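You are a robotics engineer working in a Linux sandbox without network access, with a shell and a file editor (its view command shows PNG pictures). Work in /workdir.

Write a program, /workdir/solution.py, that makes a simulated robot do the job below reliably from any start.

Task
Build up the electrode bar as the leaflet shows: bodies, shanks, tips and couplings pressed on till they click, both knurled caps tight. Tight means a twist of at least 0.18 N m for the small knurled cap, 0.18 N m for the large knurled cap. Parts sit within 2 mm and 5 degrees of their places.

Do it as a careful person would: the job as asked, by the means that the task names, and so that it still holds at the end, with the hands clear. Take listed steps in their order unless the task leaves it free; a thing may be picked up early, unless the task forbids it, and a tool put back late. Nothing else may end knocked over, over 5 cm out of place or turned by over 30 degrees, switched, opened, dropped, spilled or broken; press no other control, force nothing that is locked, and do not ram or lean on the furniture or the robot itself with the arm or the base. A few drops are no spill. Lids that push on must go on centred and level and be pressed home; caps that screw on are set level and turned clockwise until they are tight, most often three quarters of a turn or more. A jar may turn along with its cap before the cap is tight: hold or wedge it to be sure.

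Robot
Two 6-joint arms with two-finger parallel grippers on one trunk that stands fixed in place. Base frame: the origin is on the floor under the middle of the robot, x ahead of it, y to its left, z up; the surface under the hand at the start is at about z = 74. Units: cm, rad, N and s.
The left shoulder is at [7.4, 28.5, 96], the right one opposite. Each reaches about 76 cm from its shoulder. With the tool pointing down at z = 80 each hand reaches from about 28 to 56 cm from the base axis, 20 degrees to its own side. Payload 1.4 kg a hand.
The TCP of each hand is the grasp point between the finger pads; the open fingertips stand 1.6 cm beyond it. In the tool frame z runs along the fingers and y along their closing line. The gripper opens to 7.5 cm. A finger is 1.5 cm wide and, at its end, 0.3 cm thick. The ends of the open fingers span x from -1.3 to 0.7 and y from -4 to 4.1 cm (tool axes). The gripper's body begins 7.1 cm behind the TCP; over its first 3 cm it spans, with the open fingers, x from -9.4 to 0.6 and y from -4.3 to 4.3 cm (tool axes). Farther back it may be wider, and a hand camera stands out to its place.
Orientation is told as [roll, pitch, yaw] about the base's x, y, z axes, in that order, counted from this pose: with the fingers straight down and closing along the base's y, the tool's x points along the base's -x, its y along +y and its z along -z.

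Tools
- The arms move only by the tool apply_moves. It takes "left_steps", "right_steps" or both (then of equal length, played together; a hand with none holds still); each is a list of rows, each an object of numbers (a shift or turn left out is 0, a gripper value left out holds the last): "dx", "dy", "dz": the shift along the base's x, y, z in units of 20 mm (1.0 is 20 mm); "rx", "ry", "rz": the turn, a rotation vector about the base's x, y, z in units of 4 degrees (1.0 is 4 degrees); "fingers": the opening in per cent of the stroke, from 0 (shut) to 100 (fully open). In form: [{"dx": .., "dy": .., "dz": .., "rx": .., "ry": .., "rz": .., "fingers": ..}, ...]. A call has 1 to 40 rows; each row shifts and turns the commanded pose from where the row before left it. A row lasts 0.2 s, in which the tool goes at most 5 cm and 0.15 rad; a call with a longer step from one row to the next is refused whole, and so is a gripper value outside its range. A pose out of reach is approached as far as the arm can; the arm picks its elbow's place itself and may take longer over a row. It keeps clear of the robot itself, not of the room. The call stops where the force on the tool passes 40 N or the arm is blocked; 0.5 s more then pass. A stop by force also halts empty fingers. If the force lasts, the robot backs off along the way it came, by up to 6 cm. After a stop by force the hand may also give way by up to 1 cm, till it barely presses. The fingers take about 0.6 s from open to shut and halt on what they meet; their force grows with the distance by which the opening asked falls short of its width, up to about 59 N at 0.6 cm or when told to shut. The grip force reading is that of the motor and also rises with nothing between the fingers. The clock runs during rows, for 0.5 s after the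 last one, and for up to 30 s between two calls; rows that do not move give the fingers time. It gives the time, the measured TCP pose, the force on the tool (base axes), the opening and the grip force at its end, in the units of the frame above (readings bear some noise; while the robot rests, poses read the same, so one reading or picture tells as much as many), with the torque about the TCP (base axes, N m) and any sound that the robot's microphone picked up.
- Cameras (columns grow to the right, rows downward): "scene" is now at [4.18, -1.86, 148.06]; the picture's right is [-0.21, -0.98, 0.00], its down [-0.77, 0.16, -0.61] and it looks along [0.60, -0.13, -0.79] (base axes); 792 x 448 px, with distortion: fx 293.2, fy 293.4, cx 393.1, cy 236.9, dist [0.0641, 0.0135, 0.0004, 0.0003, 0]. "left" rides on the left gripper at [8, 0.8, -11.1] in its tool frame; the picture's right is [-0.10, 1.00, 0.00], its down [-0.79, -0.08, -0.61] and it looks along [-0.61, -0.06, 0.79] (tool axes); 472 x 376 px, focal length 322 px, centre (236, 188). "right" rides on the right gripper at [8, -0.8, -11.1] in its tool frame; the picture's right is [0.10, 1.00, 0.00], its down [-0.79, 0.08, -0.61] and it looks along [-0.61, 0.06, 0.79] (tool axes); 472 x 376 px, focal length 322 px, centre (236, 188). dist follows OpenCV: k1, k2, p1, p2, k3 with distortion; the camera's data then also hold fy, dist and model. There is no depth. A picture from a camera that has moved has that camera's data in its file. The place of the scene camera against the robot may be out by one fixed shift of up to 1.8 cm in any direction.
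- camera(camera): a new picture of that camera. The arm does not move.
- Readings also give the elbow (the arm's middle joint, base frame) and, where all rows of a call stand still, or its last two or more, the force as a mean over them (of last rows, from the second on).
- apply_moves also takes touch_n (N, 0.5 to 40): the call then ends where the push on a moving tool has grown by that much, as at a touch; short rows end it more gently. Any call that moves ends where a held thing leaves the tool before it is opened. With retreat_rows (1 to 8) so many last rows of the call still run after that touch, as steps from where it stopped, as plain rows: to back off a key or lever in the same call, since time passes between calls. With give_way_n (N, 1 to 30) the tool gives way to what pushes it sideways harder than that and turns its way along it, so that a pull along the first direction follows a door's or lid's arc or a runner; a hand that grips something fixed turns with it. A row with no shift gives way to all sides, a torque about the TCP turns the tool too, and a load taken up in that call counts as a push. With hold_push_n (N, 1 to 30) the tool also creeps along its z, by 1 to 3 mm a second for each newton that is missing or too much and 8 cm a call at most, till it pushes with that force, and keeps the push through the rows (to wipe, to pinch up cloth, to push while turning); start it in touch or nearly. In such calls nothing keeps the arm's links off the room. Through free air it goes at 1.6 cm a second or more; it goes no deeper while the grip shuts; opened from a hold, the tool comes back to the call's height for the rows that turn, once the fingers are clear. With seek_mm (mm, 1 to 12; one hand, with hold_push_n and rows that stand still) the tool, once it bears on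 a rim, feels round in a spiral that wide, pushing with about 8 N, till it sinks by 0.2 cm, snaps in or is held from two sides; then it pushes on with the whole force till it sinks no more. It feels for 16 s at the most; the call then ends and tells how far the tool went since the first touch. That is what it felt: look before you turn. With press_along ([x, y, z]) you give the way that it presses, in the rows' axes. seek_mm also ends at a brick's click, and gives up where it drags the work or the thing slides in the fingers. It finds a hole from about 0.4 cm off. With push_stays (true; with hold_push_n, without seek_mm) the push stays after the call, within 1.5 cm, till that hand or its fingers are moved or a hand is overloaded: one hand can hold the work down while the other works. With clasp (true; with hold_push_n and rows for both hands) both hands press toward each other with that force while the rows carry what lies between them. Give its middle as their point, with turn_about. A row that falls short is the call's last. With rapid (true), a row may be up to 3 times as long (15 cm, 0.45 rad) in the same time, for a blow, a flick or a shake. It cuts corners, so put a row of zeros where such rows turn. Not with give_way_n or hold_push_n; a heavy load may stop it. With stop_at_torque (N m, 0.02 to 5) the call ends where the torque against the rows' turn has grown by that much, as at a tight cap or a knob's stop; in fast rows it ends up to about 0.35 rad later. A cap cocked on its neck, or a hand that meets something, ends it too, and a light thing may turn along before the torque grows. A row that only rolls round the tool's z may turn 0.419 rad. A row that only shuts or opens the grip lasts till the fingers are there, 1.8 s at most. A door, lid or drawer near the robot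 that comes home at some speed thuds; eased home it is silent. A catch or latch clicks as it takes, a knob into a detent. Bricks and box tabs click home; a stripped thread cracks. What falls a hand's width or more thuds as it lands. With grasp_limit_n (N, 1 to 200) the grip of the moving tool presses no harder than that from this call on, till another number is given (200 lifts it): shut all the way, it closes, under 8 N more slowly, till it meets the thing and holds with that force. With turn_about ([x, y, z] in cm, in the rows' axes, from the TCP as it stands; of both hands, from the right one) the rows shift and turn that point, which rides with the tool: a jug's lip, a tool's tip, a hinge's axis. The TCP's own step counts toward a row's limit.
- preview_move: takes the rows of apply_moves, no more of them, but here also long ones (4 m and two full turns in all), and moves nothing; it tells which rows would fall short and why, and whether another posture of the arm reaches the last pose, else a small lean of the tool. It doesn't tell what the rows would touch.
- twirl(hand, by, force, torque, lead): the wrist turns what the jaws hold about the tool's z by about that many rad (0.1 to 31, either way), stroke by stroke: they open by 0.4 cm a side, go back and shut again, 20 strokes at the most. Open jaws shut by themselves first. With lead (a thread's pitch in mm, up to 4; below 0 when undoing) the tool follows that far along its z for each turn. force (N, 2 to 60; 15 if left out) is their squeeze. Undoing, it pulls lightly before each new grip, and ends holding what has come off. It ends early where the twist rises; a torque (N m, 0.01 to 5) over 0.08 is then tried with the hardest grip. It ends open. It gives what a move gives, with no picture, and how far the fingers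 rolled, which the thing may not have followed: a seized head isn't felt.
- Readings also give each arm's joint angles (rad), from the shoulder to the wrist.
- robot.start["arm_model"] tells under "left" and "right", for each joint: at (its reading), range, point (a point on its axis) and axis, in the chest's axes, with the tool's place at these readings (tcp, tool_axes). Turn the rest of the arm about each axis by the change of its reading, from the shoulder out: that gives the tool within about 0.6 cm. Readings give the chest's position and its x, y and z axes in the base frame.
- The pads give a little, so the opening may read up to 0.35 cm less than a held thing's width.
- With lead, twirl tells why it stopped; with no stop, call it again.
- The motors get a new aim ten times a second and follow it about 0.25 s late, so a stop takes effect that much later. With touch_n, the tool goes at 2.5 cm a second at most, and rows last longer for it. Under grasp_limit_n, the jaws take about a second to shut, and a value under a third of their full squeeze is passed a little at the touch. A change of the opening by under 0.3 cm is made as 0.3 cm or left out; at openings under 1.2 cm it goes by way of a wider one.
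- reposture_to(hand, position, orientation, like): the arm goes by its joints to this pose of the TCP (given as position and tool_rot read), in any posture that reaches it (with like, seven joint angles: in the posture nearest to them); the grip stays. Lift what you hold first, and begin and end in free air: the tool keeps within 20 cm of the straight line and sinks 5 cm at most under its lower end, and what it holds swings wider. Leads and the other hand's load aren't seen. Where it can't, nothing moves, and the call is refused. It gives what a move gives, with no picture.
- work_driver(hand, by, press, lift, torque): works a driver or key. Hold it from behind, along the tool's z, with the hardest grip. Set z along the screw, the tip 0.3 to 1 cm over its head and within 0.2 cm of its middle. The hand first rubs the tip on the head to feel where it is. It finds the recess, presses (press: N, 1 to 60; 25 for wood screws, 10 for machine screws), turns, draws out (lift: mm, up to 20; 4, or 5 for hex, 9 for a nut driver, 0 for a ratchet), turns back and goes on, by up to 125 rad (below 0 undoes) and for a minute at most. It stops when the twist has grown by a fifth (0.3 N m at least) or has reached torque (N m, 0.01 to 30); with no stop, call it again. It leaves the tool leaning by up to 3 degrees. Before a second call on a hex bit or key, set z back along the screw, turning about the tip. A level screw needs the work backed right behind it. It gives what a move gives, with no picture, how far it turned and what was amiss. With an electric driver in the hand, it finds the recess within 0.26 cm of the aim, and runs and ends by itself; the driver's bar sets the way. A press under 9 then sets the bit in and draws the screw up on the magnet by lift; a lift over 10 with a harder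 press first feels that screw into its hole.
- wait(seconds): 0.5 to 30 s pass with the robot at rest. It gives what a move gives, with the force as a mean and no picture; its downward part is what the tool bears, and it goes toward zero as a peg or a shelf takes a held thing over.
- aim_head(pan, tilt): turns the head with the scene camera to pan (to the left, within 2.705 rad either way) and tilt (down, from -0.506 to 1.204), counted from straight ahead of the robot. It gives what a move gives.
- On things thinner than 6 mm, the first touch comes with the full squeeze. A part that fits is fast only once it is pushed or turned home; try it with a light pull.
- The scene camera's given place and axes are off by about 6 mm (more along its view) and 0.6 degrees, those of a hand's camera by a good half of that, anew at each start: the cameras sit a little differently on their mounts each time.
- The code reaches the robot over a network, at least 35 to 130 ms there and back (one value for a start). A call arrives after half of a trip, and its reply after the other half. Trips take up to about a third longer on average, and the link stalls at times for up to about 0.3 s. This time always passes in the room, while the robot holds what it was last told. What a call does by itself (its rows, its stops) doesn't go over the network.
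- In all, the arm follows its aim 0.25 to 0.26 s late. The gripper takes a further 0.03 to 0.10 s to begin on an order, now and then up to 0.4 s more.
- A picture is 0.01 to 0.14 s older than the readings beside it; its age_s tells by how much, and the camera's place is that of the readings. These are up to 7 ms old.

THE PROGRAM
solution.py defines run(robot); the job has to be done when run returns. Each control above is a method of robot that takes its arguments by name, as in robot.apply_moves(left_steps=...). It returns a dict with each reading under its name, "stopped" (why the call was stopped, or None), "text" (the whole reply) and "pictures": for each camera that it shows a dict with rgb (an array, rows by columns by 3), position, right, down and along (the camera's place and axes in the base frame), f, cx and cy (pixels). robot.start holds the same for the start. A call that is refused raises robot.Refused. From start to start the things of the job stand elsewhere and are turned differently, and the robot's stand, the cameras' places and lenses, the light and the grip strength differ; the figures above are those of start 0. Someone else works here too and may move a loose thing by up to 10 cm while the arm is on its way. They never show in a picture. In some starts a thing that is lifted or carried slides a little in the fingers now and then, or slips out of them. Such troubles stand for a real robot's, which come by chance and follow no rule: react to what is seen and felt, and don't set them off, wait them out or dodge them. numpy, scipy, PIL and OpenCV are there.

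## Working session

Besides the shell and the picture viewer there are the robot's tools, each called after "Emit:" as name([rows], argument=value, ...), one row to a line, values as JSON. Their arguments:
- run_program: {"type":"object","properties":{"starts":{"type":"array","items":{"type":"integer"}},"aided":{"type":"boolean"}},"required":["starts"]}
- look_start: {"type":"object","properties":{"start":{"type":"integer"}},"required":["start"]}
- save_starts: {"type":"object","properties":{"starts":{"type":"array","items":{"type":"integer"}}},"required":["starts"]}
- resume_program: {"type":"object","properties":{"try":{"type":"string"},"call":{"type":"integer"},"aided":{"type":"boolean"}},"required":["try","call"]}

Start 0 reads:
time: 0.0
left_position: [27.26, 2.8, 97.15]
left_tool_rot: [0.0, -0.005, -0.002]
left_force: [-0.3, 0.3, -0.2]
left_moment: [0.0, 0.02, 0.01]
left_finger_gap: 7.49
left_grasp_force: 0.1
left_joint angles: [0.817, 0.391, 0.0, 1.388, 1.358, 1.574, 0.815]
left_elbow: [14.3, 21.2, 120.39]
right_position: [33.66, -20.72, 97.02]
right_tool_rot: [0.009, -0.002, 0.0]
right_force: [0.2, 1.0, -0.7]
right_moment: [0.02, -0.04, 0.03]
right_finger_gap: 7.49
right_grasp_force: 0.0
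right_joint angles: [0.279, 0.232, 0.0, 1.604, 1.3, 1.564, 0.279]
right_elbow: [13.71, -27.82, 121.71]
chest position: [-0.01, 0.0, 96.0]
chest axes: [[1.0, -0.0004, 0.0], [0.0004, 1.0, 0.0], [0.0, 0.0, 1.0]]
head pan, tilt: [-0.209, 0.909]
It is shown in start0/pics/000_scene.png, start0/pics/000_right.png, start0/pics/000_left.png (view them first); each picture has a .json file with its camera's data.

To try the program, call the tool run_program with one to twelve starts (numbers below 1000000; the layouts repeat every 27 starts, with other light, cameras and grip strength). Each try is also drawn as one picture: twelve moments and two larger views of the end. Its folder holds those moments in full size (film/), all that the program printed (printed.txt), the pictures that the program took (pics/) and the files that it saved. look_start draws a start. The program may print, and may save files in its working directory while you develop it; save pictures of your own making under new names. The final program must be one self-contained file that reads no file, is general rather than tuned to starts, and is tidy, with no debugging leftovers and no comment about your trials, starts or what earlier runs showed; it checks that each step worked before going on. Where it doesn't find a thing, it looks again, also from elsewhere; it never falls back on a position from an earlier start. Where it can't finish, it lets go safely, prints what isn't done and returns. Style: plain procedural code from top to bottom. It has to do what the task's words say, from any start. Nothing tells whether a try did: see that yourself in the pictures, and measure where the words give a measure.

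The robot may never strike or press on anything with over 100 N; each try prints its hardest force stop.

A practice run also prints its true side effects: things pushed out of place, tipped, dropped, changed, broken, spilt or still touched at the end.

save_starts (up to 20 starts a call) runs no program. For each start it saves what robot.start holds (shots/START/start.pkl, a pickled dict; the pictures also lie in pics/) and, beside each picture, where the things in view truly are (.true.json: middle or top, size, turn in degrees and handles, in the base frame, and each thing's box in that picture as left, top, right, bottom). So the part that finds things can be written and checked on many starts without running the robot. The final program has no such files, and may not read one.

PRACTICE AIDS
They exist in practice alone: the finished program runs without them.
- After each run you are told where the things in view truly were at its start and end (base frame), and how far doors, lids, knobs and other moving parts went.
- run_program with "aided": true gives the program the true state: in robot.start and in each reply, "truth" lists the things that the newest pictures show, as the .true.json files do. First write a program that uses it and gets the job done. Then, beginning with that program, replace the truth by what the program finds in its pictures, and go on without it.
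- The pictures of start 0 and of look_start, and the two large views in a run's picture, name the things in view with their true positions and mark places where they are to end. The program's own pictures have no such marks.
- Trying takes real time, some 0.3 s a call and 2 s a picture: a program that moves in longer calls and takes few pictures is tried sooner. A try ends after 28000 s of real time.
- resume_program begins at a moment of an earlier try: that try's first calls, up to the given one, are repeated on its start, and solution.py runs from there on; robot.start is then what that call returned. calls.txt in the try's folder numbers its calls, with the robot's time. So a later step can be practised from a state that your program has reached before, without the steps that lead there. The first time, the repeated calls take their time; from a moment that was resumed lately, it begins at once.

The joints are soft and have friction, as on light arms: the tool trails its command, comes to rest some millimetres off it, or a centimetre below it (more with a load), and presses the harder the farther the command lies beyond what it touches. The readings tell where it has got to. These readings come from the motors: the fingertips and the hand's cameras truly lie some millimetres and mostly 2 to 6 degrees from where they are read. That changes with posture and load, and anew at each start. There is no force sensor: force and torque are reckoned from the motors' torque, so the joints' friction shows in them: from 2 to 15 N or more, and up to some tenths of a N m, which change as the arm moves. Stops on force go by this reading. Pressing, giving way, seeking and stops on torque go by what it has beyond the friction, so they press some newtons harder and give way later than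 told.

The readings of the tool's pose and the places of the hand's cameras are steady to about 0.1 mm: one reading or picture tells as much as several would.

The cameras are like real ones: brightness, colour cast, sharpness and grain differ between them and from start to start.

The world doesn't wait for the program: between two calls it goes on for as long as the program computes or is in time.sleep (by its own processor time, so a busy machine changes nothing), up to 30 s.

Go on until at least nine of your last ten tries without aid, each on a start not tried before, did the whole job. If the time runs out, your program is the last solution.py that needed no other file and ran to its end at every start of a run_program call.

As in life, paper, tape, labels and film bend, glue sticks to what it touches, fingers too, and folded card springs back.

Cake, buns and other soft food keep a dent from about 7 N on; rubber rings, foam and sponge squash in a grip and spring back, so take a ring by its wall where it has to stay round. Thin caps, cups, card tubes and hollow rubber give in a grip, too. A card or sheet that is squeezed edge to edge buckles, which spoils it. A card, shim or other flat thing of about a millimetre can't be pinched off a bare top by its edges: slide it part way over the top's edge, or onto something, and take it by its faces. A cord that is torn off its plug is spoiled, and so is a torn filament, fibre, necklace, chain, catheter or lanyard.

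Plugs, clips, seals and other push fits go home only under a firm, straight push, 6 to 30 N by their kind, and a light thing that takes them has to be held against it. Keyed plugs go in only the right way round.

```bash
cd /workdir; ls -laR . | head -50; cat start0/pics/*.json; nproc; free -g
```

```text
.:
total 16
drwxr-xr-x  4 agent agent 4096 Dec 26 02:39 .
drwxr-xr-x 22 root  root  4096 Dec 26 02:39 ..
drwxr-xr-x  2 agent agent 4096 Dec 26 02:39 pics
drwxr-xr-x  3 agent agent 4096 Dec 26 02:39 start0

./pics:
total 8
drwxr-xr-x 2 agent agent 4096 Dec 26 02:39 .
drwxr-xr-x 4 agent agent 4096 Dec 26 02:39 ..

./start0:
total 12
drwxr-xr-x 3 agent agent 4096 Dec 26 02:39 .
drwxr-xr-x 4 agent agent 4096 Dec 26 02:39 ..
drwxr-xr-x 2 agent agent 4096 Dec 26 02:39 pics

./start0/pics:
total 924
drwxr-xr-x 2 agent agent   4096 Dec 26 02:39 .
drwxr-xr-x 3 agent agent   4096 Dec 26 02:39 ..
-rw-r--r-- 1 agent agent    195 Jan  1  1970 000_left.json
-rw-r--r-- 1 agent agent 240752 Jan  1  1970 000_left.png
-rw-r--r-- 1 agent agent    194 Jan  1  1970 000_right.json
-rw-r--r-- 1 agent agent 223832 Jan  1  1970 000_right.png
-rw-r--r-- 1 agent agent    272 Jan  1  1970 000_scene.json
-rw-r--r-- 1 agent agent 458597 Jan  1  1970 000_scene.png
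{"position": [19.22, 3.59, 108.15], "right": [0.1003, 0.995, 0.0005], "down": [0.7834, -0.0794, 0.6165], "along": [0.6134, -0.0614, -0.7873], "f": 321.6, "cx": 236.0, "cy": 188.0, "age_s": 0.045}{"position": [25.58, -21.54, 108.0], "right": [-0.096, 0.9954, 0.0079], "down": [0.786, 0.0709, 0.6141], "along": [0.6107, 0.0652, -0.7891], "f": 321.6, "cx": 236.0, "cy": 188.0, "age_s": 0.049}{"position": [4.18, -1.86, 148.06], "right": [-0.208, -0.9781, 0.0], "down": [-0.7716, 0.1641, -0.6145], "along": [0.6011, -0.1278, -0.7889], "f": 293.2, "cx": 393.1, "cy": 236.9, "fy": 293.4, "dist": [0.0641, 0.0135, 0.0004, 0.0003, 0], "model": "radial", "age_s": 0.026}2
               total        used        free      shared  buff/cache   available
Mem:               3           0           3           0           0           3
Swap:              0           0           0
```

View /workdir/start0/pics/000_scene.png

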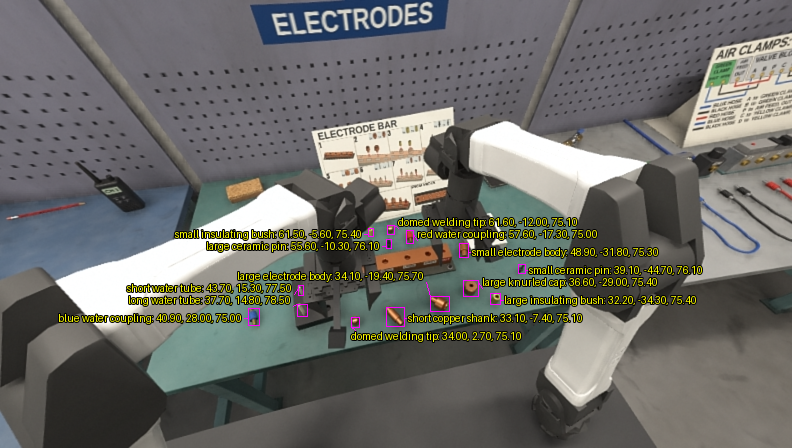

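View /workdir/start0/pics/000_right.png

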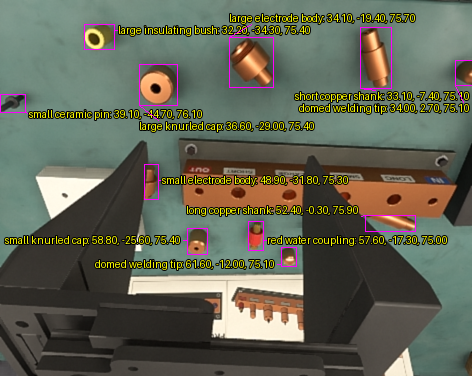

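View /workdir/start0/pics/000_left.png

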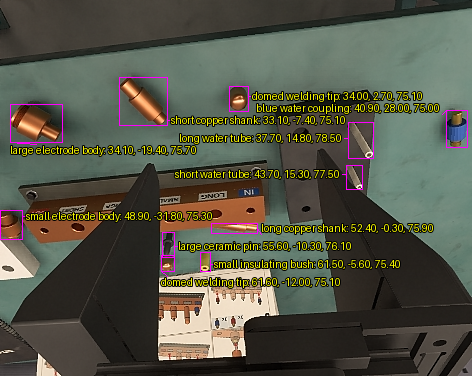

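Emit:
save_starts(starts=[0,1,2,3,4,5,6,7,8,9,10,11,12,13,14,15,16,17,18,19])

```text
shots/0: start.pkl, pics/000_scene.true.json, pics/000_right.true.json, pics/000_left.true.json
shots/1: start.pkl, pics/000_scene.true.json, pics/000_right.true.json, pics/000_left.true.json
shots/2: start.pkl, pics/000_scene.true.json, pics/000_right.true.json, pics/000_left.true.json
shots/3: start.pkl, pics/000_scene.true.json, pics/000_right.true.json, pics/000_left.true.json
shots/4: start.pkl, pics/000_scene.true.json, pics/000_right.true.json, pics/000_left.true.json
shots/5: start.pkl, pics/000_scene.true.json, pics/000_right.true.json, pics/000_left.true.json
shots/6: start.pkl, pics/000_scene.true.json, pics/000_right.true.json, pics/000_left.true.json
shots/7: start.pkl, pics/000_scene.true.json, pics/000_right.true.json, pics/000_left.true.json
shots/8: start.pkl, pics/000_scene.true.json, pics/000_right.true.json, pics/000_left.true.json
shots/9: start.pkl, pics/000_scene.true.json, pics/000_right.true.json, pics/000_left.true.json
shots/10: start.pkl, pics/000_scene.true.json, pics/000_right.true.json, pics/000_left.true.json
shots/11: start.pkl, pics/000_scene.true.json, pics/000_right.true.json, pics/000_left.true.json
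shots/12: start.pkl, pics/000_scene.true.json, pics/000_right.true.json, pics/000_left.true.json
shots/13: start.pkl, pics/000_scene.true.json, pics/000_right.true.json, pics/000_left.true.json
shots/14: start.pkl, pics/000_scene.true.json, pics/000_right.true.json, pics/000_left.true.json
shots/15: start.pkl, pics/000_scene.true.json, pics/000_right.true.json, pics/000_left.true.json
shots/16: start.pkl, pics/000_scene.true.json, pics/000_right.true.json, pics/000_left.true.json
shots/17: start.pkl, pics/000_scene.true.json, pics/000_right.true.json, pics/000_left.true.json
shots/18: start.pkl, pics/000_scene.true.json, pics/000_right.true.json, pics/000_left.true.json
shots/19: start.pkl, pics/000_scene.true.json, pics/000_right.true.json, pics/000_left.true.json
```

Emit:
look_start(start=1)

```text
time: 0.0
left_position: [31.2, 11.83, 97.06]
left_tool_rot: [-0.009, -0.002, -0.004]
left_force: [-0.7, 0.1, 0.1]
left_moment: [0.0, 0.0, 0.03]
left_finger_gap: 7.49
left_grasp_force: 0.0
left_joint angles: [0.548, 0.283, 0.0, 1.539, 1.314, 1.564, 0.545]
left_elbow: [14.0, 25.09, 121.38]
right_position: [32.41, -22.39, 97.04]
right_tool_rot: [0.003, 0.005, -0.002]
right_force: [0.6, -0.1, -0.2]
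right_moment: [-0.01, 0.01, 0.02]
right_finger_gap: 7.49
right_grasp_force: 0.0
right_joint angles: [0.239, 0.176, 0.0, 1.672, 1.297, 1.566, 0.241]
right_elbow: [12.4, -28.39, 122.0]
chest position: [-0.02, 0.01, 96.02]
chest axes: [[1.0, -0.0004, 0.0], [0.0004, 1.0, 0.0], [0.0, 0.0, 1.0]]
head pan, tilt: [-0.068, 1.051]
pictures: runs/002_start1/pics/000_scene.png, runs/002_start1/pics/000_right.png, runs/002_start1/pics/000_left.png
```

```bash
cd /workdir; ls shots/0 shots/0/pics; cat shots/0/pics/000_scene.true.json; echo; python3 -c "
import pickle
s=pickle.load(open('shots/0/start.pkl','rb'))
for k,v in s.items():
    if k=='pictures':
        for c,p in v.items(): print(c,{a:(b if a!='rgb' else b.shape) for a,b in p.items()})
    else: print(k,repr(v))
"; python3 -V; pip list 2>/dev/null; which gcc g++ cc clang
```

```text
shots/0:
pics
start.pkl

shots/0/pics:
000_left.json
000_left.png
000_left.true.json
000_right.json
000_right.png
000_right.true.json
000_scene.json
000_scene.png
000_scene.true.json
{"time_s": 0.0, "things": [{"name": "long water tube", "centre": [37.7, 14.8, 78.5], "size": [0.7, 0.7, 7.8], "yaw": -85.0, "tilt": 0, "foot_top_z": [74.6, 82.4], "box": [297, 304, 307, 316]}, {"name": "short water tube", "centre": [43.7, 15.3, 77.5], "size": [0.7, 0.7, 5.8], "yaw": -85.0, "tilt": 0, "foot_top_z": [74.6, 80.4], "box": [298, 285, 303, 295]}, {"name": "small insulating bush", "centre": [61.5, -5.6, 75.4], "size": [1.4, 1.4, 2.8], "yaw": 77.0, "tilt": 0, "foot_top_z": [74.0, 76.8], "box": [368, 228, 373, 236]}, {"name": "small ceramic pin", "centre": [39.1, -44.7, 76.1], "size": [1.3, 1.3, 4.2], "yaw": -174.0, "tilt": 0, "foot_top_z": [74.0, 78.2], "box": [518, 264, 525, 273]}, {"name": "large insulating bush", "centre": [32.2, -34.3, 75.4], "size":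 [1.8, 1.8, 2.8], "yaw": 87.0, "tilt": 0, "foot_top_z": [74.0, 76.8], "box": [490, 293, 500, 304]}, {"name": "large ceramic pin", "centre": [55.6, -10.3, 76.1], "size": [1.7, 1.7, 4.2], "yaw": -76.0, "tilt": 0, "foot_top_z": [74.0, 78.2], "box": [386, 239, 391, 248]}, {"name": "long copper shank", "centre": [52.4, -0.3, 75.9], "size": [2.2, 2.2, 7.6], "yaw": -21.0, "tilt": 90, "foot_top_z": [74.5, 77.2]}, {"name": "domed welding tip", "centre": [61.6, -12.0, 75.1], "size": [2.0, 2.0, 2.3], "yaw": -58.0, "tilt": 0, "foot_top_z": [74.0, 76.3], "box": [387, 225, 394, 234]}, {"name": "short copper shank", "centre": [33.1, -7.4, 75.1], "size": [2.2, 2.2, 5.6], "yaw": -151.0, "tilt": 90, "foot_top_z": [74.0, 76.2], "box": [386, 307, 404, 326]}, {"name": "domed welding tip", "centre": [34.0, 2.7, 75.1], "size": [2.0, 2.0, 2.3], "yaw": 167.0, "tilt": 0, "foot_top_z": [74.0, 76.3], "box": [351, 317, 359, 327]}, {"name": "small electrode body", "centre": [48.9, -31.8, 75.3], "size": [2.6, 2.6, 4.4], "yaw": -104.0, "tilt": 90, "foot_top_z": [73.5, 77.1], "box": [459, 243, 468, 257]}, {"name": "small knurled cap", "centre": [58.8, -25.6, 75.4], "size": [2.6, 2.6, 2.8], "yaw": 68.0, "tilt": 0, "foot_top_z": [74.0, 76.8]}, {"name": "large electrode body", "centre": [34.1, -19.4, 75.7], "size": [3.4, 3.4, 4.4], "yaw": 45.0, "tilt": 90, "foot_top_z": [74.0, 77.4], "box": [430, 296, 449, 311]}, {"name": "large knurled cap", "centre": [36.6, -29.0, 75.4], "size": [3.4, 3.4, 2.8], "yaw": -97.0, "tilt": 0, "foot_top_z": [74.0, 76.8], "box": [463, 280, 478, 296]}, {"name": "blue water coupling", "centre": [40.9, 28.0, 75.0], "size": [2.0, 2.0, 4.8], "yaw": -164.0, "tilt": 90, "foot_top_z": [74.0, 76.0], "box": [248, 308, 259, 325]}, {"name": "red water coupling", "centre": [57.6, -17.3, 75.0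], "size": [2.0, 2.0, 4.8], "yaw": 178.0, "tilt": 90, "foot_top_z": [74.0, 76.0], "box": [406, 230, 413, 243]}]}
stopped None
text 'time: 0.0\nleft_position: [27.26, 2.8, 97.15]\nleft_tool_rot: [0.0, -0.005, -0.002]\nleft_force: [-0.3, 0.3, -0.2]\nleft_moment: [0.0, 0.02, 0.01]\nleft_finger_gap: 7.49\nleft_grasp_force: 0.1\nleft_joint angles: [0.817, 0.391, 0.0, 1.388, 1.358, 1.574, 0.815]\nleft_elbow: [14.3, 21.2, 120.39]\nright_position: [33.66, -20.72, 97.02]\nright_tool_rot: [0.009, -0.002, 0.0]\nright_force: [0.2, 1.0, -0.7]\nright_moment: [0.02, -0.04, 0.03]\nright_finger_gap: 7.49\nright_grasp_force: 0.0\nright_joint angles: [0.279, 0.232, 0.0, 1.604, 1.3, 1.564, 0.279]\nright_elbow: [13.71, -27.82, 121.71]\nchest position: [-0.01, 0.0, 96.0]\nchest axes: [[1.0, -0.0004, 0.0], [0.0004, 1.0, 0.0], [0.0, 0.0, 1.0]]\nhead pan, tilt: [-0.209, 0.909]'
time 0.0
left_position [27.26, 2.8, 97.15]
left_tool_rot [0.0, -0.005, -0.002]
left_force [-0.3, 0.3, -0.2]
left_moment [0.0, 0.02, 0.01]
left_finger_gap 7.49
left_grasp_force 0.1
left_joint angles [0.817, 0.391, 0.0, 1.388, 1.358, 1.574, 0.815]
left_elbow [14.3, 21.2, 120.39]
right_position [33.66, -20.72, 97.02]
right_tool_rot [0.009, -0.002, 0.0]
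right_force [0.2, 1.0, -0.7]
right_moment [0.02, -0.04, 0.03]
right_finger_gap 7.49
right_grasp_force 0.0
right_joint angles [0.279, 0.232, 0.0, 1.604, 1.3, 1.564, 0.279]
right_elbow [13.71, -27.82, 121.71]
chest position [-0.01, 0.0, 96.0]
chest axes [[1.0, -0.0004, 0.0], [0.0004, 1.0, 0.0], [0.0, 0.0, 1.0]]
head pan, tilt [-0.209, 0.909]
scene {'position': array([  4.18,  -1.86, 148.06]), 'right': array([-0.208 , -0.9781,  0.    ]), 'down': array([-0.7716,  0.1641, -0.6145]), 'along': array([ 0.6011, -0.1278, -0.7889]), 'f': 293.2, 'cx': 393.1, 'cy': 236.9, 'fy': 293.4, 'dist': array([0.0641, 0.0135, 0.0004, 0.0003, 0.    ]), 'model': 'radial', 'age_s': 0.026, 'rgb': (448, 792, 3)}
right {'position': array([ 25.58, -21.54, 108.  ]), 'right': array([-0.096 ,  0.9954,  0.0079]), 'down': array([0.786 , 0.0709, 0.6141]), 'along': array([ 0.6107,  0.0652, -0.7891]), 'f': 321.6, 'cx': 236.0, 'cy': 188.0, 'age_s': 0.049, 'rgb': (376, 472, 3)}
left {'position': array([ 19.22,   3.59, 108.15]), 'right': array([1.003e-01, 9.950e-01, 5.000e-04]), 'down': array([ 0.7834, -0.0794,  0.6165]), 'along': array([ 0.6134, -0.0614, -0.7873]), 'f': 321.6, 'cx': 236.0, 'cy': 188.0, 'age_s': 0.045, 'rgb': (376, 472, 3)}
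arm_model {'left': {'at': [0.81647, 0.39113, 0.0, 1.38806, 1.35839, 1.57516, 0.81437], 'range': [[-2.58309, 3.01942], [-1.53589, 2.05949], [0.0, 0.0], [0.03491, 3.05433], [-1.53589, 1.53589], [0.03491, 3.10669], [-2.05949, 2.05949]], 'point': [[6.0, 30.0, -4.09], [7.37, 28.54, 0.0], [7.37, 28.54, 0.0], [14.26, 21.2, 24.41], [31.52, 2.83, 25.2], [34.25, -0.07, 17.82], [31.57, 2.81, 14.27]], 'axis': [[0.0, 0.0, -1.0], [0.7288, 0.6848, 0.0], [0.0, 0.0, 0.0], [0.7288, 0.6848, 0.0], [0.7288, 0.6848, 0.0], [0.6848, -0.7288, 0.0039], [-0.0058, -0.0001, 1.0]], 'slides': [False, False, False, False, False, False, False], 'tcp': [27.24, 2.82, 1.15], 'tool_axes': [[-1.0, 0.0021, -0.0058], [0.0021, 1.0, 0.0001], [0.0058, 0.0001, -1.0]]}, 'right': {'at': [0.27855, 0.23178, 0.0, 1.60466, 1.30114, 1.56347, 0.2789], 'range': [[-2.58309, 3.01942], [-1.53589, 2.05949], [0.0, 0.0], [0.03491, 3.05433], [-1.53589, 1.53589], [0.03491, 3.10669], [-2.05949, 2.05949]], 'point': [[6.0, -30.0, -4.09], [7.92, -29.45, 0.0], [7.92, -29.45, 0.0], [13.75, -27.78, 25.69], [38.0, -20.85, 25.05], [41.82, -19.76, 17.67], [38.03, -20.81, 14.12]], 'axis': [[0.0, 0.0, 1.0], [-0.2749, 0.9615, 0.0], [0.0, 0.0, 0.0], [-0.2749, 0.9615, 0.0], [-0.2749, 0.9615, 0.0], [-0.9615, -0.2749, -0.0041], [0.0019, 0.0082, -1.0]], 'slides': [False, False, False, False, False, False, False], 'tcp': [33.66, -20.7, 1.01], 'tool_axes': [[-1.0, 0.0003, -0.0019], [0.0003, 1.0, 0.0082], [0.0019, 0.0082, -1.0]]}}
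Python 3.13.15which: no gcc in (/usr/local/sbin:/usr/local/bin:/usr/sbin:/usr/bin:/sbin:/bin)
which: no g++ in (/usr/local/sbin:/usr/local/bin:/usr/sbin:/usr/bin:/sbin:/bin)
which: no cc in (/usr/local/sbin:/usr/local/bin:/usr/sbin:/usr/bin:/sbin:/bin)
which: no clang in (/usr/local/sbin:/usr/local/bin:/usr/sbin:/usr/bin:/sbin:/bin)
```

View /workdir/runs/002_start1/pics/000_scene.png

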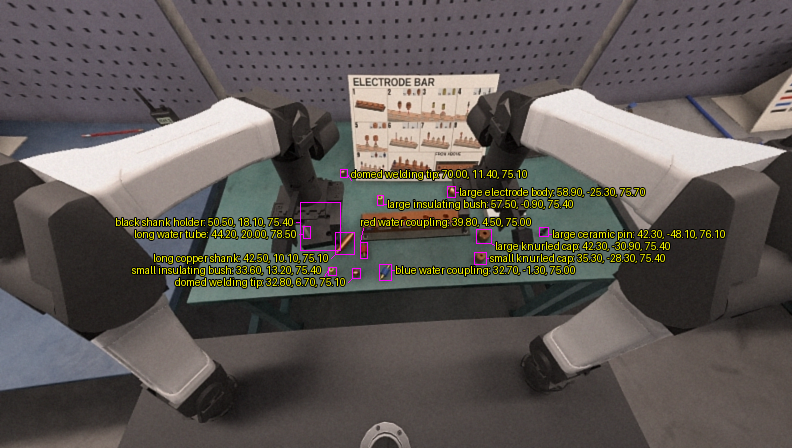

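```bash
cd /workdir; mkdir -p tmp; python3 -c "
import cv2,numpy as np,scipy,PIL
print(cv2.__version__,np.__version__,scipy.__version__,PIL.__version__)
import pickle
ims=[]
for s in range(6):
    st=pickle.load(open(f'shots/{s}/start.pkl','rb'))
    im=st['pictures']['scene']['rgb'][60:360,200:600,::-1]
    ims.append(cv2.resize(im,None,fx=2,fy=2,interpolation=cv2.INTER_CUBIC))
cv2.imwrite('tmp/a.png',np.vstack([np.hstack(ims[0:2]),np.hstack(ims[2:4]),np.hstack(ims[4:6])]))
"; python3 - <<'E'
import json,glob
for s in range(20):
    names={}
    for c in ['scene','left','right']:
        for t in json.load(open(f'/workdir/shots/{s}/pics/000_{c}.true.json'))['things']:
            names[(t['name'],tuple(t['centre']))]=t
    print('---',s)
    for k,t in sorted(names.items()):
        print('  ',t['name'],t['centre'],t.get('size'),t.get('yaw'),t.get('tilt'),{a:b for a,b in t.items() if a not in ('name','centre','size','yaw','tilt','box','foot_top_z')})
    if s>3: break
E
python3 -c "import pkgutil; print([m.name for m in pkgutil.iter_modules() if 'site-packages' in str(m.module_finder)])"
```

```text
4.12.0 2.3.5 1.16.1 12.3.0
--- 0
   blue water coupling [40.9, 28.0, 75.0] [2.0, 2.0, 4.8] -164.0 90 {}
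   domed welding tip [34.0, 2.7, 75.1] [2.0, 2.0, 2.3] 167.0 0 {}
   domed welding tip [61.6, -12.0, 75.1] [2.0, 2.0, 2.3] -58.0 0 {}
   large ceramic pin [55.6, -10.3, 76.1] [1.7, 1.7, 4.2] -76.0 0 {}
   large electrode body [34.1, -19.4, 75.7] [3.4, 3.4, 4.4] 45.0 90 {}
   large insulating bush [32.2, -34.3, 75.4] [1.8, 1.8, 2.8] 87.0 0 {}
   large knurled cap [36.6, -29.0, 75.4] [3.4, 3.4, 2.8] -97.0 0 {}
   long copper shank [52.4, -0.3, 75.9] [2.2, 2.2, 7.6] -21.0 90 {}
   long water tube [37.7, 14.8, 78.5] [0.7, 0.7, 7.8] -85.0 0 {}
   red water coupling [57.6, -17.3, 75.0] [2.0, 2.0, 4.8] 178.0 90 {}
   short copper shank [33.1, -7.4, 75.1] [2.2, 2.2, 5.6] -151.0 90 {}
   short water tube [43.7, 15.3, 77.5] [0.7, 0.7, 5.8] -85.0 0 {}
   small ceramic pin [39.1, -44.7, 76.1] [1.3, 1.3, 4.2] -174.0 0 {}
   small electrode body [48.9, -31.8, 75.3] [2.6, 2.6, 4.4] -104.0 90 {}
   small insulating bush [61.5, -5.6, 75.4] [1.4, 1.4, 2.8] 77.0 0 {}
   small knurled cap [58.8, -25.6, 75.4] [2.6, 2.6, 2.8] 68.0 0 {}
--- 1
   black shank holder [50.5, 18.1, 75.4] [10.4, 17.0, 2.8] -82.0 0 {}
   blue water coupling [32.7, -1.3, 75.0] [2.0, 2.0, 4.8] -33.0 90 {}
   domed welding tip [32.8, 6.7, 75.1] [2.0, 2.0, 2.3] -144.0 0 {}
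   domed welding tip [70.0, 11.4, 75.1] [2.0, 2.0, 2.3] 151.0 0 {}
   large ceramic pin [42.3, -48.1, 76.1] [1.7, 1.7, 4.2] -52.0 0 {}
   large electrode body [58.9, -25.3, 75.7] [3.4, 3.4, 4.4] -128.0 90 {}
   large insulating bush [57.5, -0.9, 75.4] [1.8, 1.8, 2.8] -105.0 0 {}
   large knurled cap [42.3, -30.9, 75.4] [3.4, 3.4, 2.8] -171.0 0 {}
   long copper shank [42.5, 10.1, 75.1] [2.2, 2.2, 7.6] -36.0 90 {}
   long water tube [44.2, 20.0, 78.5] [0.7, 0.7, 7.8] -82.0 0 {}
   red water coupling [39.8, 4.5, 75.0] [2.0, 2.0, 4.8] -177.0 90 {}
   short copper shank [52.4, 28.4, 75.1] [2.2, 2.2, 5.6] -18.0 90 {}
   short water tube [50.1, 20.9, 77.5] [0.7, 0.7, 5.8] -82.0 0 {}
   small ceramic pin [40.8, -41.1, 76.1] [1.3, 1.3, 4.2] -112.0 0 {}
   small insulating bush [33.6, 13.2, 75.4] [1.4, 1.4, 2.8] 108.0 0 {}
   small knurled cap [35.3, -28.3, 75.4] [2.6, 2.6, 2.8] 118.0 0 {}
--- 2
   black shank holder [54.0, 13.2, 75.4] [10.4, 17.0, 2.8] -92.0 0 {}
   blue water coupling [38.4, 19.5, 75.0] [2.0, 2.0, 4.8] 23.0 90 {}
   domed welding tip [39.3, 7.6, 75.1] [2.0, 2.0, 2.3] -15.0 0 {}
   domed welding tip [53.8, 23.3, 75.1] [2.0, 2.0, 2.3] -149.0 0 {}
   large electrode body [31.0, -25.2, 75.7] [3.4, 3.4, 4.4] 18.0 90 {}
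   large insulating bush [37.7, -4.8, 75.4] [1.8, 1.8, 2.8] 48.0 0 {}
   large knurled cap [56.7, -19.5, 75.4] [3.4, 3.4, 2.8] -57.0 0 {}
   long copper shank [56.7, -4.0, 75.1] [2.2, 2.2, 7.6] 29.0 90 {}
   long water tube [48.1, 16.2, 78.5] [0.7, 0.7, 7.8] -92.0 0 {}
   red water coupling [50.7, 7.0, 75.0] [2.0, 2.0, 4.8] 89.0 90 {}
   short copper shank [61.7, -17.3, 75.1] [2.2, 2.2, 5.6] 27.0 90 {}
   short water tube [54.1, 16.0, 77.5] [0.7, 0.7, 5.8] -92.0 0 {}
   small ceramic pin [39.1, -18.4, 76.1] [1.3, 1.3, 4.2] -145.0 0 {}
   small insulating bush [56.8, 3.5, 75.4] [1.4, 1.4, 2.8] -40.0 0 {}
   small knurled cap [49.6, -53.6, 75.4] [2.6, 2.6, 2.8] -73.0 0 {}
   white stem holder [54.0, -39.0, 75.3] [11.2, 12.0, 2.6] -90.0 0 {}
--- 3
   blue water coupling [39.7, -9.1, 75.0] [2.0, 2.0, 4.8] 99.0 90 {}
   domed welding tip [38.0, -18.8, 75.1] [2.0, 2.0, 2.3] 40.0 0 {}
   domed welding tip [64.4, -9.9, 75.1] [2.0, 2.0, 2.3] 137.0 0 {}
   large ceramic pin [68.6, -32.0, 76.1] [1.7, 1.7, 4.2] -53.0 0 {}
   large electrode body [32.7, -19.6, 75.7] [3.4, 3.4, 4.4] 101.0 90 {}
   large insulating bush [62.9, -16.1, 75.4] [1.8, 1.8, 2.8] 136.0 0 {}
   large knurled cap [38.3, -51.7, 75.4] [3.4, 3.4, 2.8] 98.0 0 {}
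   long copper shank [53.3, 29.2, 75.1] [2.2, 2.2, 7.6] -56.0 90 {}
   long water tube [36.1, 18.9, 78.5] [0.7, 0.7, 7.8] -103.0 0 {}
   red water coupling [56.0, -16.5, 75.0] [2.0, 2.0, 4.8] -149.0 90 {}
   short copper shank [32.4, -14.5, 75.1] [2.2, 2.2, 5.6] -117.0 90 {}
   short water tube [42.0, 17.5, 77.5] [0.7, 0.7, 5.8] -103.0 0 {}
   small ceramic pin [59.9, -22.5, 76.1] [1.3, 1.3, 4.2] 0.0 0 {}
   small electrode body [55.6, -6.1, 75.3] [2.6, 2.6, 4.4] -60.0 90 {}
   small insulating bush [57.0, -28.3, 75.4] [1.4, 1.4, 2.8] -35.0 0 {}
   small knurled cap [33.5, 0.1, 75.4] [2.6, 2.6, 2.8] -55.0 0 {}
--- 4
   black shank holder [49.0, 24.9, 75.4] [10.4, 17.0, 2.8] -89.0 0 {}
   blue water coupling [32.3, 10.3, 75.0] [2.0, 2.0, 4.8] -125.0 90 {}
   domed welding tip [32.7, 25.6, 75.1] [2.0, 2.0, 2.3] 13.0 0 {}
   domed welding tip [36.9, -3.0, 75.1] [2.0, 2.0, 2.3] 135.0 0 {}
   large ceramic pin [38.0, -27.2, 76.1] [1.7, 1.7, 4.2] -10.0 0 {}
   large electrode body [64.6, -34.5, 75.7] [3.4, 3.4, 4.4] -54.0 90 {}
   large insulating bush [63.0, -16.5, 75.4] [1.8, 1.8, 2.8] -33.0 0 {}
   large knurled cap [38.3, -14.6, 75.4] [3.4, 3.4, 2.8] -143.0 0 {}
   long copper shank [36.6, 24.7, 75.1] [2.2, 2.2, 7.6] 28.0 90 {}
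   long water tube [43.0, 27.6, 78.5] [0.7, 0.7, 7.8] -89.0 0 {}
   red water coupling [52.4, 8.3, 75.8] [2.0, 2.0, 4.8] -35.0 90 {}
   short copper shank [55.3, 9.8, 75.1] [2.2, 2.2, 5.6] -98.0 90 {}
   small ceramic pin [69.5, -22.9, 76.1] [1.3, 1.3, 4.2] 94.0 0 {}
   small electrode body [45.9, -40.5, 75.3] [2.6, 2.6, 4.4] -56.0 90 {}
   small insulating bush [38.9, -34.6, 75.4] [1.4, 1.4, 2.8] -122.0 0 {}
   small knurled cap [58.7, 4.9, 75.4] [2.6, 2.6, 2.8] 150.0 0 {}
['OpenGL', 'PIL', 'absl', 'etils', 'fsspec', 'glfw', 'importlib_resources', 'mujoco', 'numpy', 'scipy', 'typing_extensions', 'zipp']
```

View /workdir/tmp/a.png

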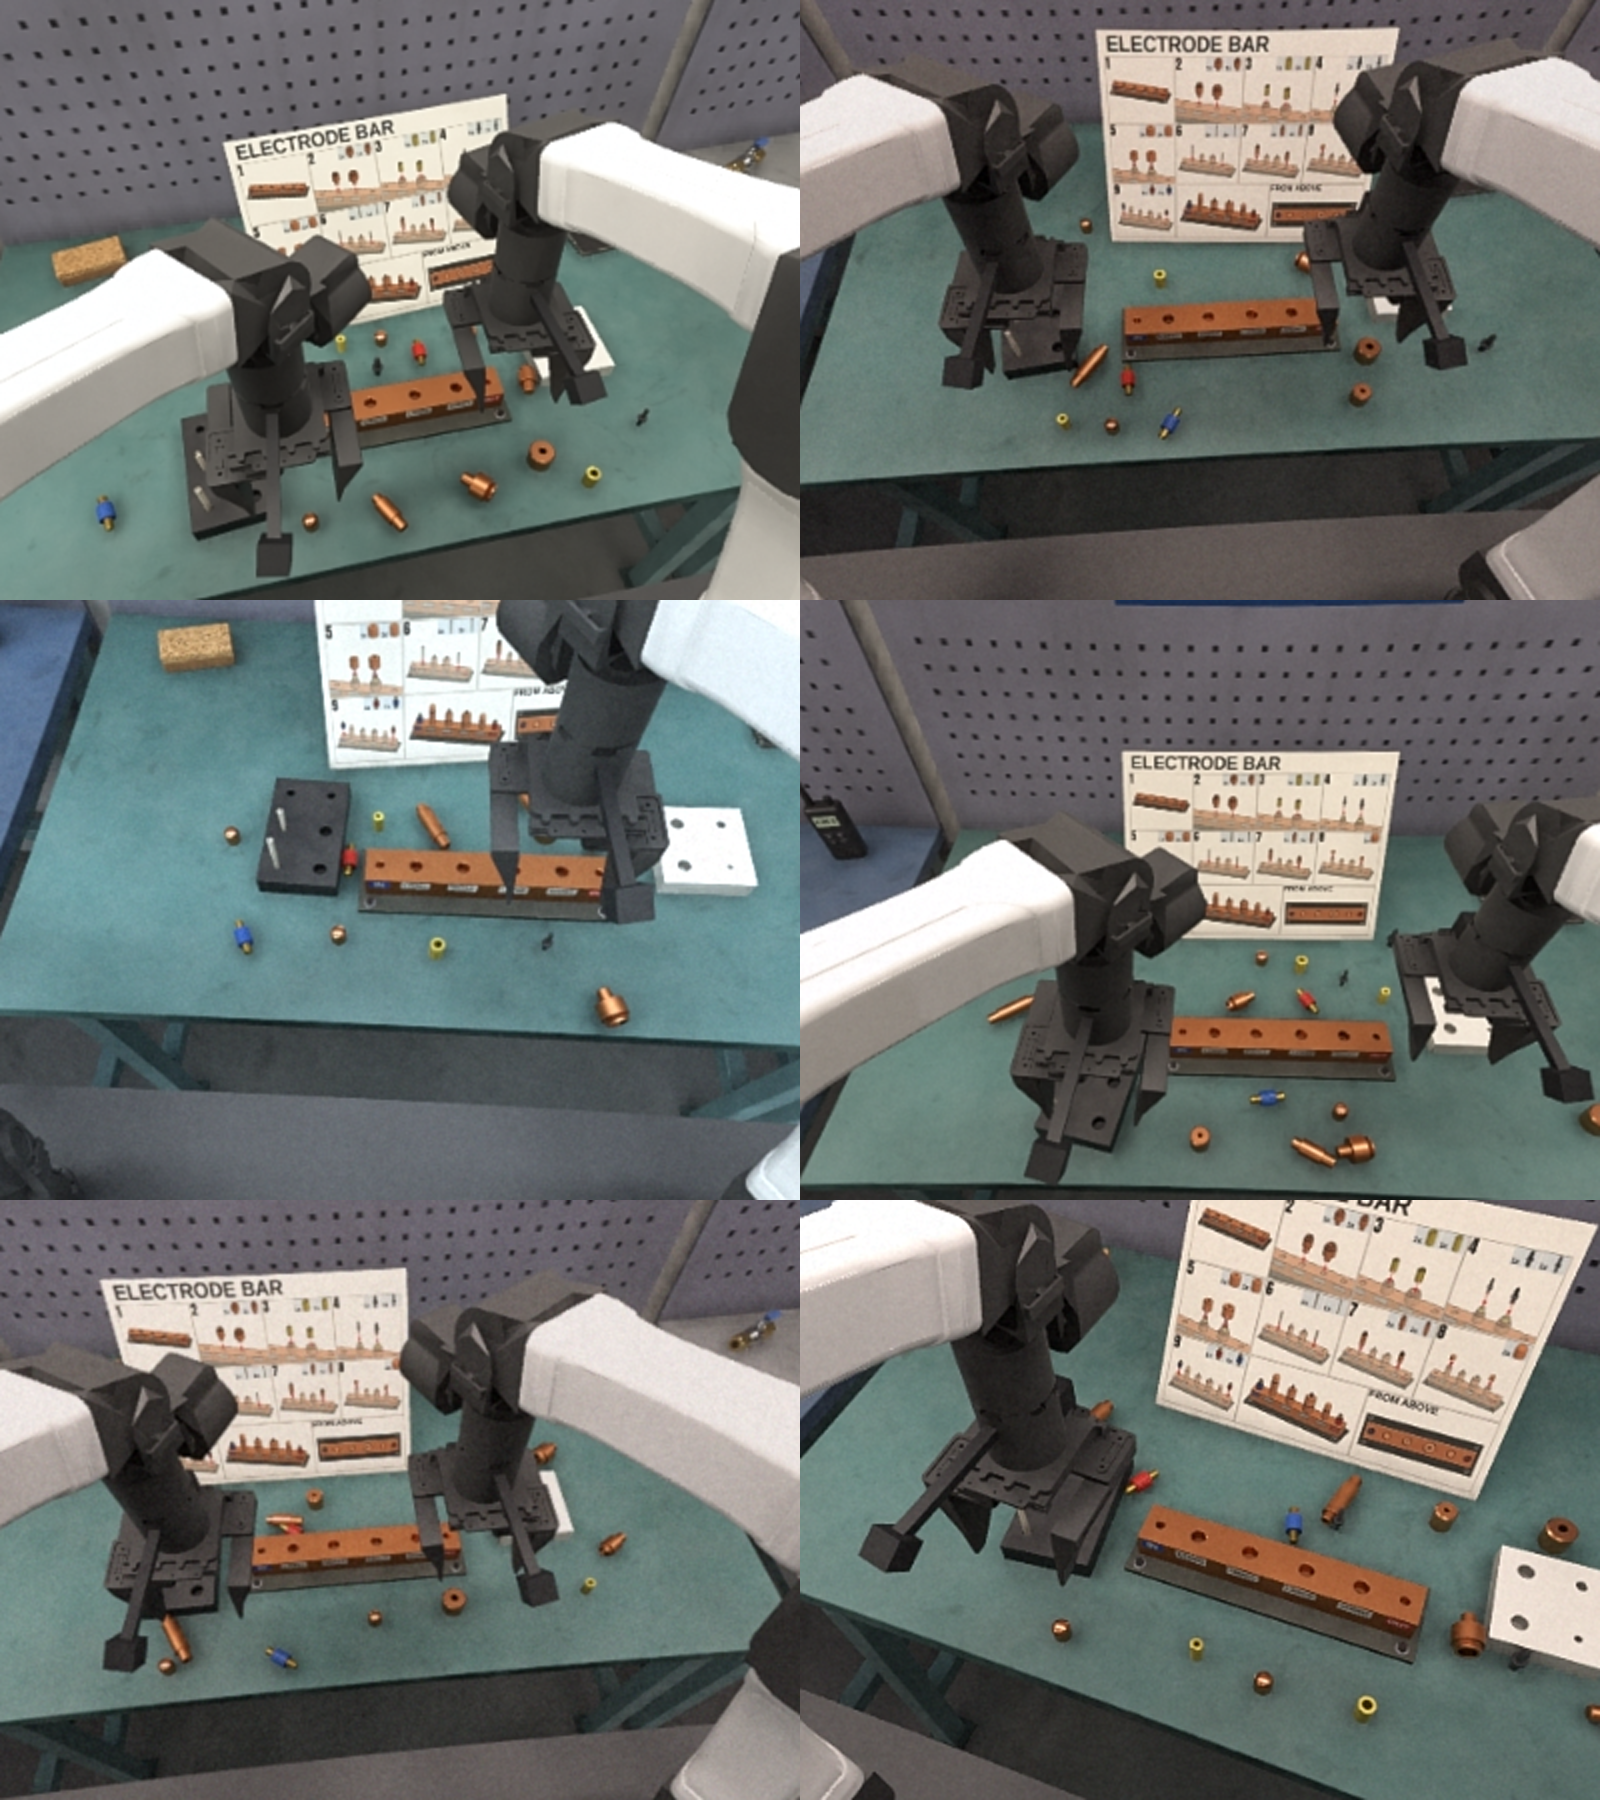

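```bash
cd /workdir; cat > solution.py <<'E'
import numpy as np, os, sys, pickle, time
from scipy.spatial.transform import Rotation as Rot
R0=np.diag([-1.,1,-1])
def rmat(rpy): return Rot.from_euler('xyz',rpy).as_matrix()@R0
def run(robot):
    print(os.getcwd(), os.listdir('.'), [a for a in dir(robot)])
    st=robot.start
    print(st.keys())
    cmd={h:[np.array(st[h+'_position']),rmat(st[h+'_tool_rot'])] for h in('left','right')}
    def rows(h,p,R,n=None,f=None):
        p0,Ra=cmd[h]; d=np.array(p)-p0; rv=Rot.from_matrix(R@Ra.T).as_rotvec()
        n=n or int(max(np.linalg.norm(d)/3,np.linalg.norm(rv)/0.12))+1
        r=dict(zip(['dx','dy','dz','rx','ry','rz'],[float(x) for x in list(d/n/2)+list(np.degrees(rv)/n/4)]))
        if f is not None: r['fingers']=f
        cmd[h]=[np.array(p,float),R]
        return [r]*n
    def show(r):
        print(r['text']); print(list(r.keys()), list(r.get('pictures',{}).keys()))
    t=time.time()
    r=robot.apply_moves(left_steps=rows('left',[25,40,100],rmat([0,0,0]),14),right_steps=rows('right',[25,-40,100],rmat([0,0,0]),14)); show(r)
    print('real',time.time()-t)
    r=robot.aim_head(pan=-0.1,tilt=0.95); show(r)
    r=robot.camera(camera='scene'); show(r)
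    for y in (-4,-12,-20):
        for z in (99,93):
            r=robot.apply_moves(right_steps=rows('right',[60,y,z],rmat([0,-1.0,0]))); show(r)
            r=robot.camera(camera='right')
    r=robot.preview_move(right_steps=[{'dx':20}]); show(r)
E
```

```text
(no output)
```

Emit:
run_program(starts=[0], aided=true)

```text
start 0: the program ran to its end; ended at 15 s after 16 calls; force stops 0; side effects: none; picture: runs/003_start0/film.png
truly, at the start (base frame, cm): long water tube middle [37.7, 14.8, 78.5], turned -85.0 degrees; short water tube middle [43.7, 15.3, 77.5], turned -85.0 degrees; small insulating bush middle [61.5, -5.6, 75.4], turned 77.0 degrees; small ceramic pin middle [39.1, -44.7, 76.1], turned -174.0 degrees; large insulating bush middle [32.2, -34.3, 75.4], turned 87.0 degrees; large ceramic pin middle [55.6, -10.3, 76.1], turned -76.0 degrees; long copper shank middle [52.4, -0.3, 75.9], turned -21.0 degrees; domed welding tip middle [61.6, -12.0, 75.1], turned -58.0 degrees; short copper shank middle [33.1, -7.4, 75.1], turned -151.0 degrees; domed welding tip middle [34.0, 2.7, 75.1], turned 167.0 degrees; small electrode body middle [48.9, -31.8, 75.3], turned -104.0 degrees; small knurled cap middle [58.8, -25.6, 75.4], turned 68.0 degrees; large electrode body middle [34.1, -19.4, 75.7], turned 45.0 degrees; large knurled cap middle [36.6, -29.0, 75.4], turned -97.0 degrees; blue water coupling middle [40.9, 28.0, 75.0], turned -164.0 degrees; red water coupling middle [57.6, -17.3, 75.0], turned 178.0 degrees
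truly, at the end (base frame, cm): long water tube middle [37.7, 14.8, 78.5], turned -85.0 degrees; short water tube middle [43.7, 15.3, 77.5], turned -85.0 degrees; small insulating bush middle [61.5, -5.6, 75.4], turned 77.0 degrees; small ceramic pin middle [39.1, -44.7, 76.1], turned -174.0 degrees; large insulating bush middle [32.2, -34.3, 75.4], turned 87.0 degrees; large ceramic pin middle [55.6, -10.3, 76.1], turned -76.0 degrees; long copper shank middle [52.4, -0.3, 75.9], turned -21.0 degrees; domed welding tip middle [61.6, -12.0, 75.1], turned -58.0 degrees; short copper shank middle [33.1, -7.4, 75.1], turned -151.0 degrees; domed welding tip middle [34.0, 2.7, 75.1], turned 167.0 degrees; small electrode body middle [48.9, -31.8, 75.3], turned -104.0 degrees; small knurled cap middle [58.8, -25.6, 75.4], turned 68.0 degrees; large electrode body middle [34.1, -19.4, 75.7], turned 45.0 degrees; large knurled cap middle [36.6, -29.0, 75.4], turned -97.0 degrees; blue water coupling middle [40.9, 28.0, 75.0], turned -164.0 degrees; red water coupling middle [57.6, -17.3, 75.0], turned 178.0 degrees
0.02]
left_finger_gap: 7.49
left_grasp_force: 0.0
left_joint angles: [-0.4, -0.073, 0.0, 1.82, 1.389, 1.581, -0.4]
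left_elbow: [6.11, 29.99, 122.3]
right_position: [59.95, -19.89, 98.2]
right_tool_rot: [-0.004, -0.988, 0.002]
right_force: [-1.7, -0.3, -2.9]
right_moment: [0.03, -0.07, -0.09]
right_finger_gap: 7.49
right_grasp_force: 0.1
right_joint angles: [0.236, 0.422, 0.0, 1.585, 0.159, 1.77, 0.131]
right_elbow: [18.5, -27.0, 120.09]
right joints allow a turn about the tool's z of: [1.92, -2.094]
chest position: [-0.01, 0.0, 96.0]
chest axes: [[1.0, 0.0, 0.0], [0.0, 1.0, 0.0], [0.0, 0.0, 1.0]]
head pan, tilt: [-0.099, 0.949]
['stopped', 'text', 'time', 'left_position', 'left_tool_rot', 'left_force', 'left_moment', 'left_finger_gap', 'left_grasp_force', 'left_joint angles', 'left_elbow', 'right_position', 'right_tool_rot', 'right_force', 'right_moment', 'right_finger_gap', 'right_grasp_force', 'right_joint angles', 'right_elbow', "right joints allow a turn about the tool's z of", 'chest position', 'chest axes', 'head pan, tilt', 'truth', 'pictures'] []
time: 15.0
left_position: [24.88, 40.05, 99.9]
left_tool_rot: [0.012, 0.0, 0.0]
left_force: [-1.0, -0.9, -1.4]
left_moment: [0.07, -0.04, -0.03]
left_finger_gap: 7.49
left_grasp_force: 0.0
left_joint angles: [-0.4, -0.073, 0.0, 1.82, 1.389, 1.581, -0.4]
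left_elbow: [6.11, 29.99, 122.3]
right_position: [59.93, -19.92, 93.18]
right_tool_rot: [0.004, -1.004, -0.005]
right_force: [-0.6, 0.9, 2.1]
right_moment: [0.02, 0.1, -0.06]
right_finger_gap: 7.49
right_grasp_force: 0.0
right_joint angles: [0.234, 0.469, 0.0, 1.733, -0.052, 1.77, 0.131]
right_elbow: [19.6, -26.81, 119.49]
right joints allow a turn about the tool's z of: [1.92, -2.094]
chest position: [-0.01, 0.0, 96.0]
chest axes: [[1.0, 0.0, 0.0], [0.0, 1.0, 0.0], [0.0, 0.0, 1.0]]
head pan, tilt: [-0.099, 0.949]
['stopped', 'text', 'time', 'left_position', 'left_tool_rot', 'left_force', 'left_moment', 'left_finger_gap', 'left_grasp_force', 'left_joint angles', 'left_elbow', 'right_position', 'right_tool_rot', 'right_force', 'right_moment', 'right_finger_gap', 'right_grasp_force', 'right_joint angles', 'right_elbow', "right joints allow a turn about the tool's z of", 'chest position', 'chest axes', 'head pan, tilt', 'truth', 'pictures'] []
right hand would fall short: row 1 (row 1: the arm is stretched; short by 25.3 cm and 0.0 rad; no clear posture reaches the last pose from here)
['stopped', 'text', 'right hand would fall short', 'truth', 'pictures'] []
```

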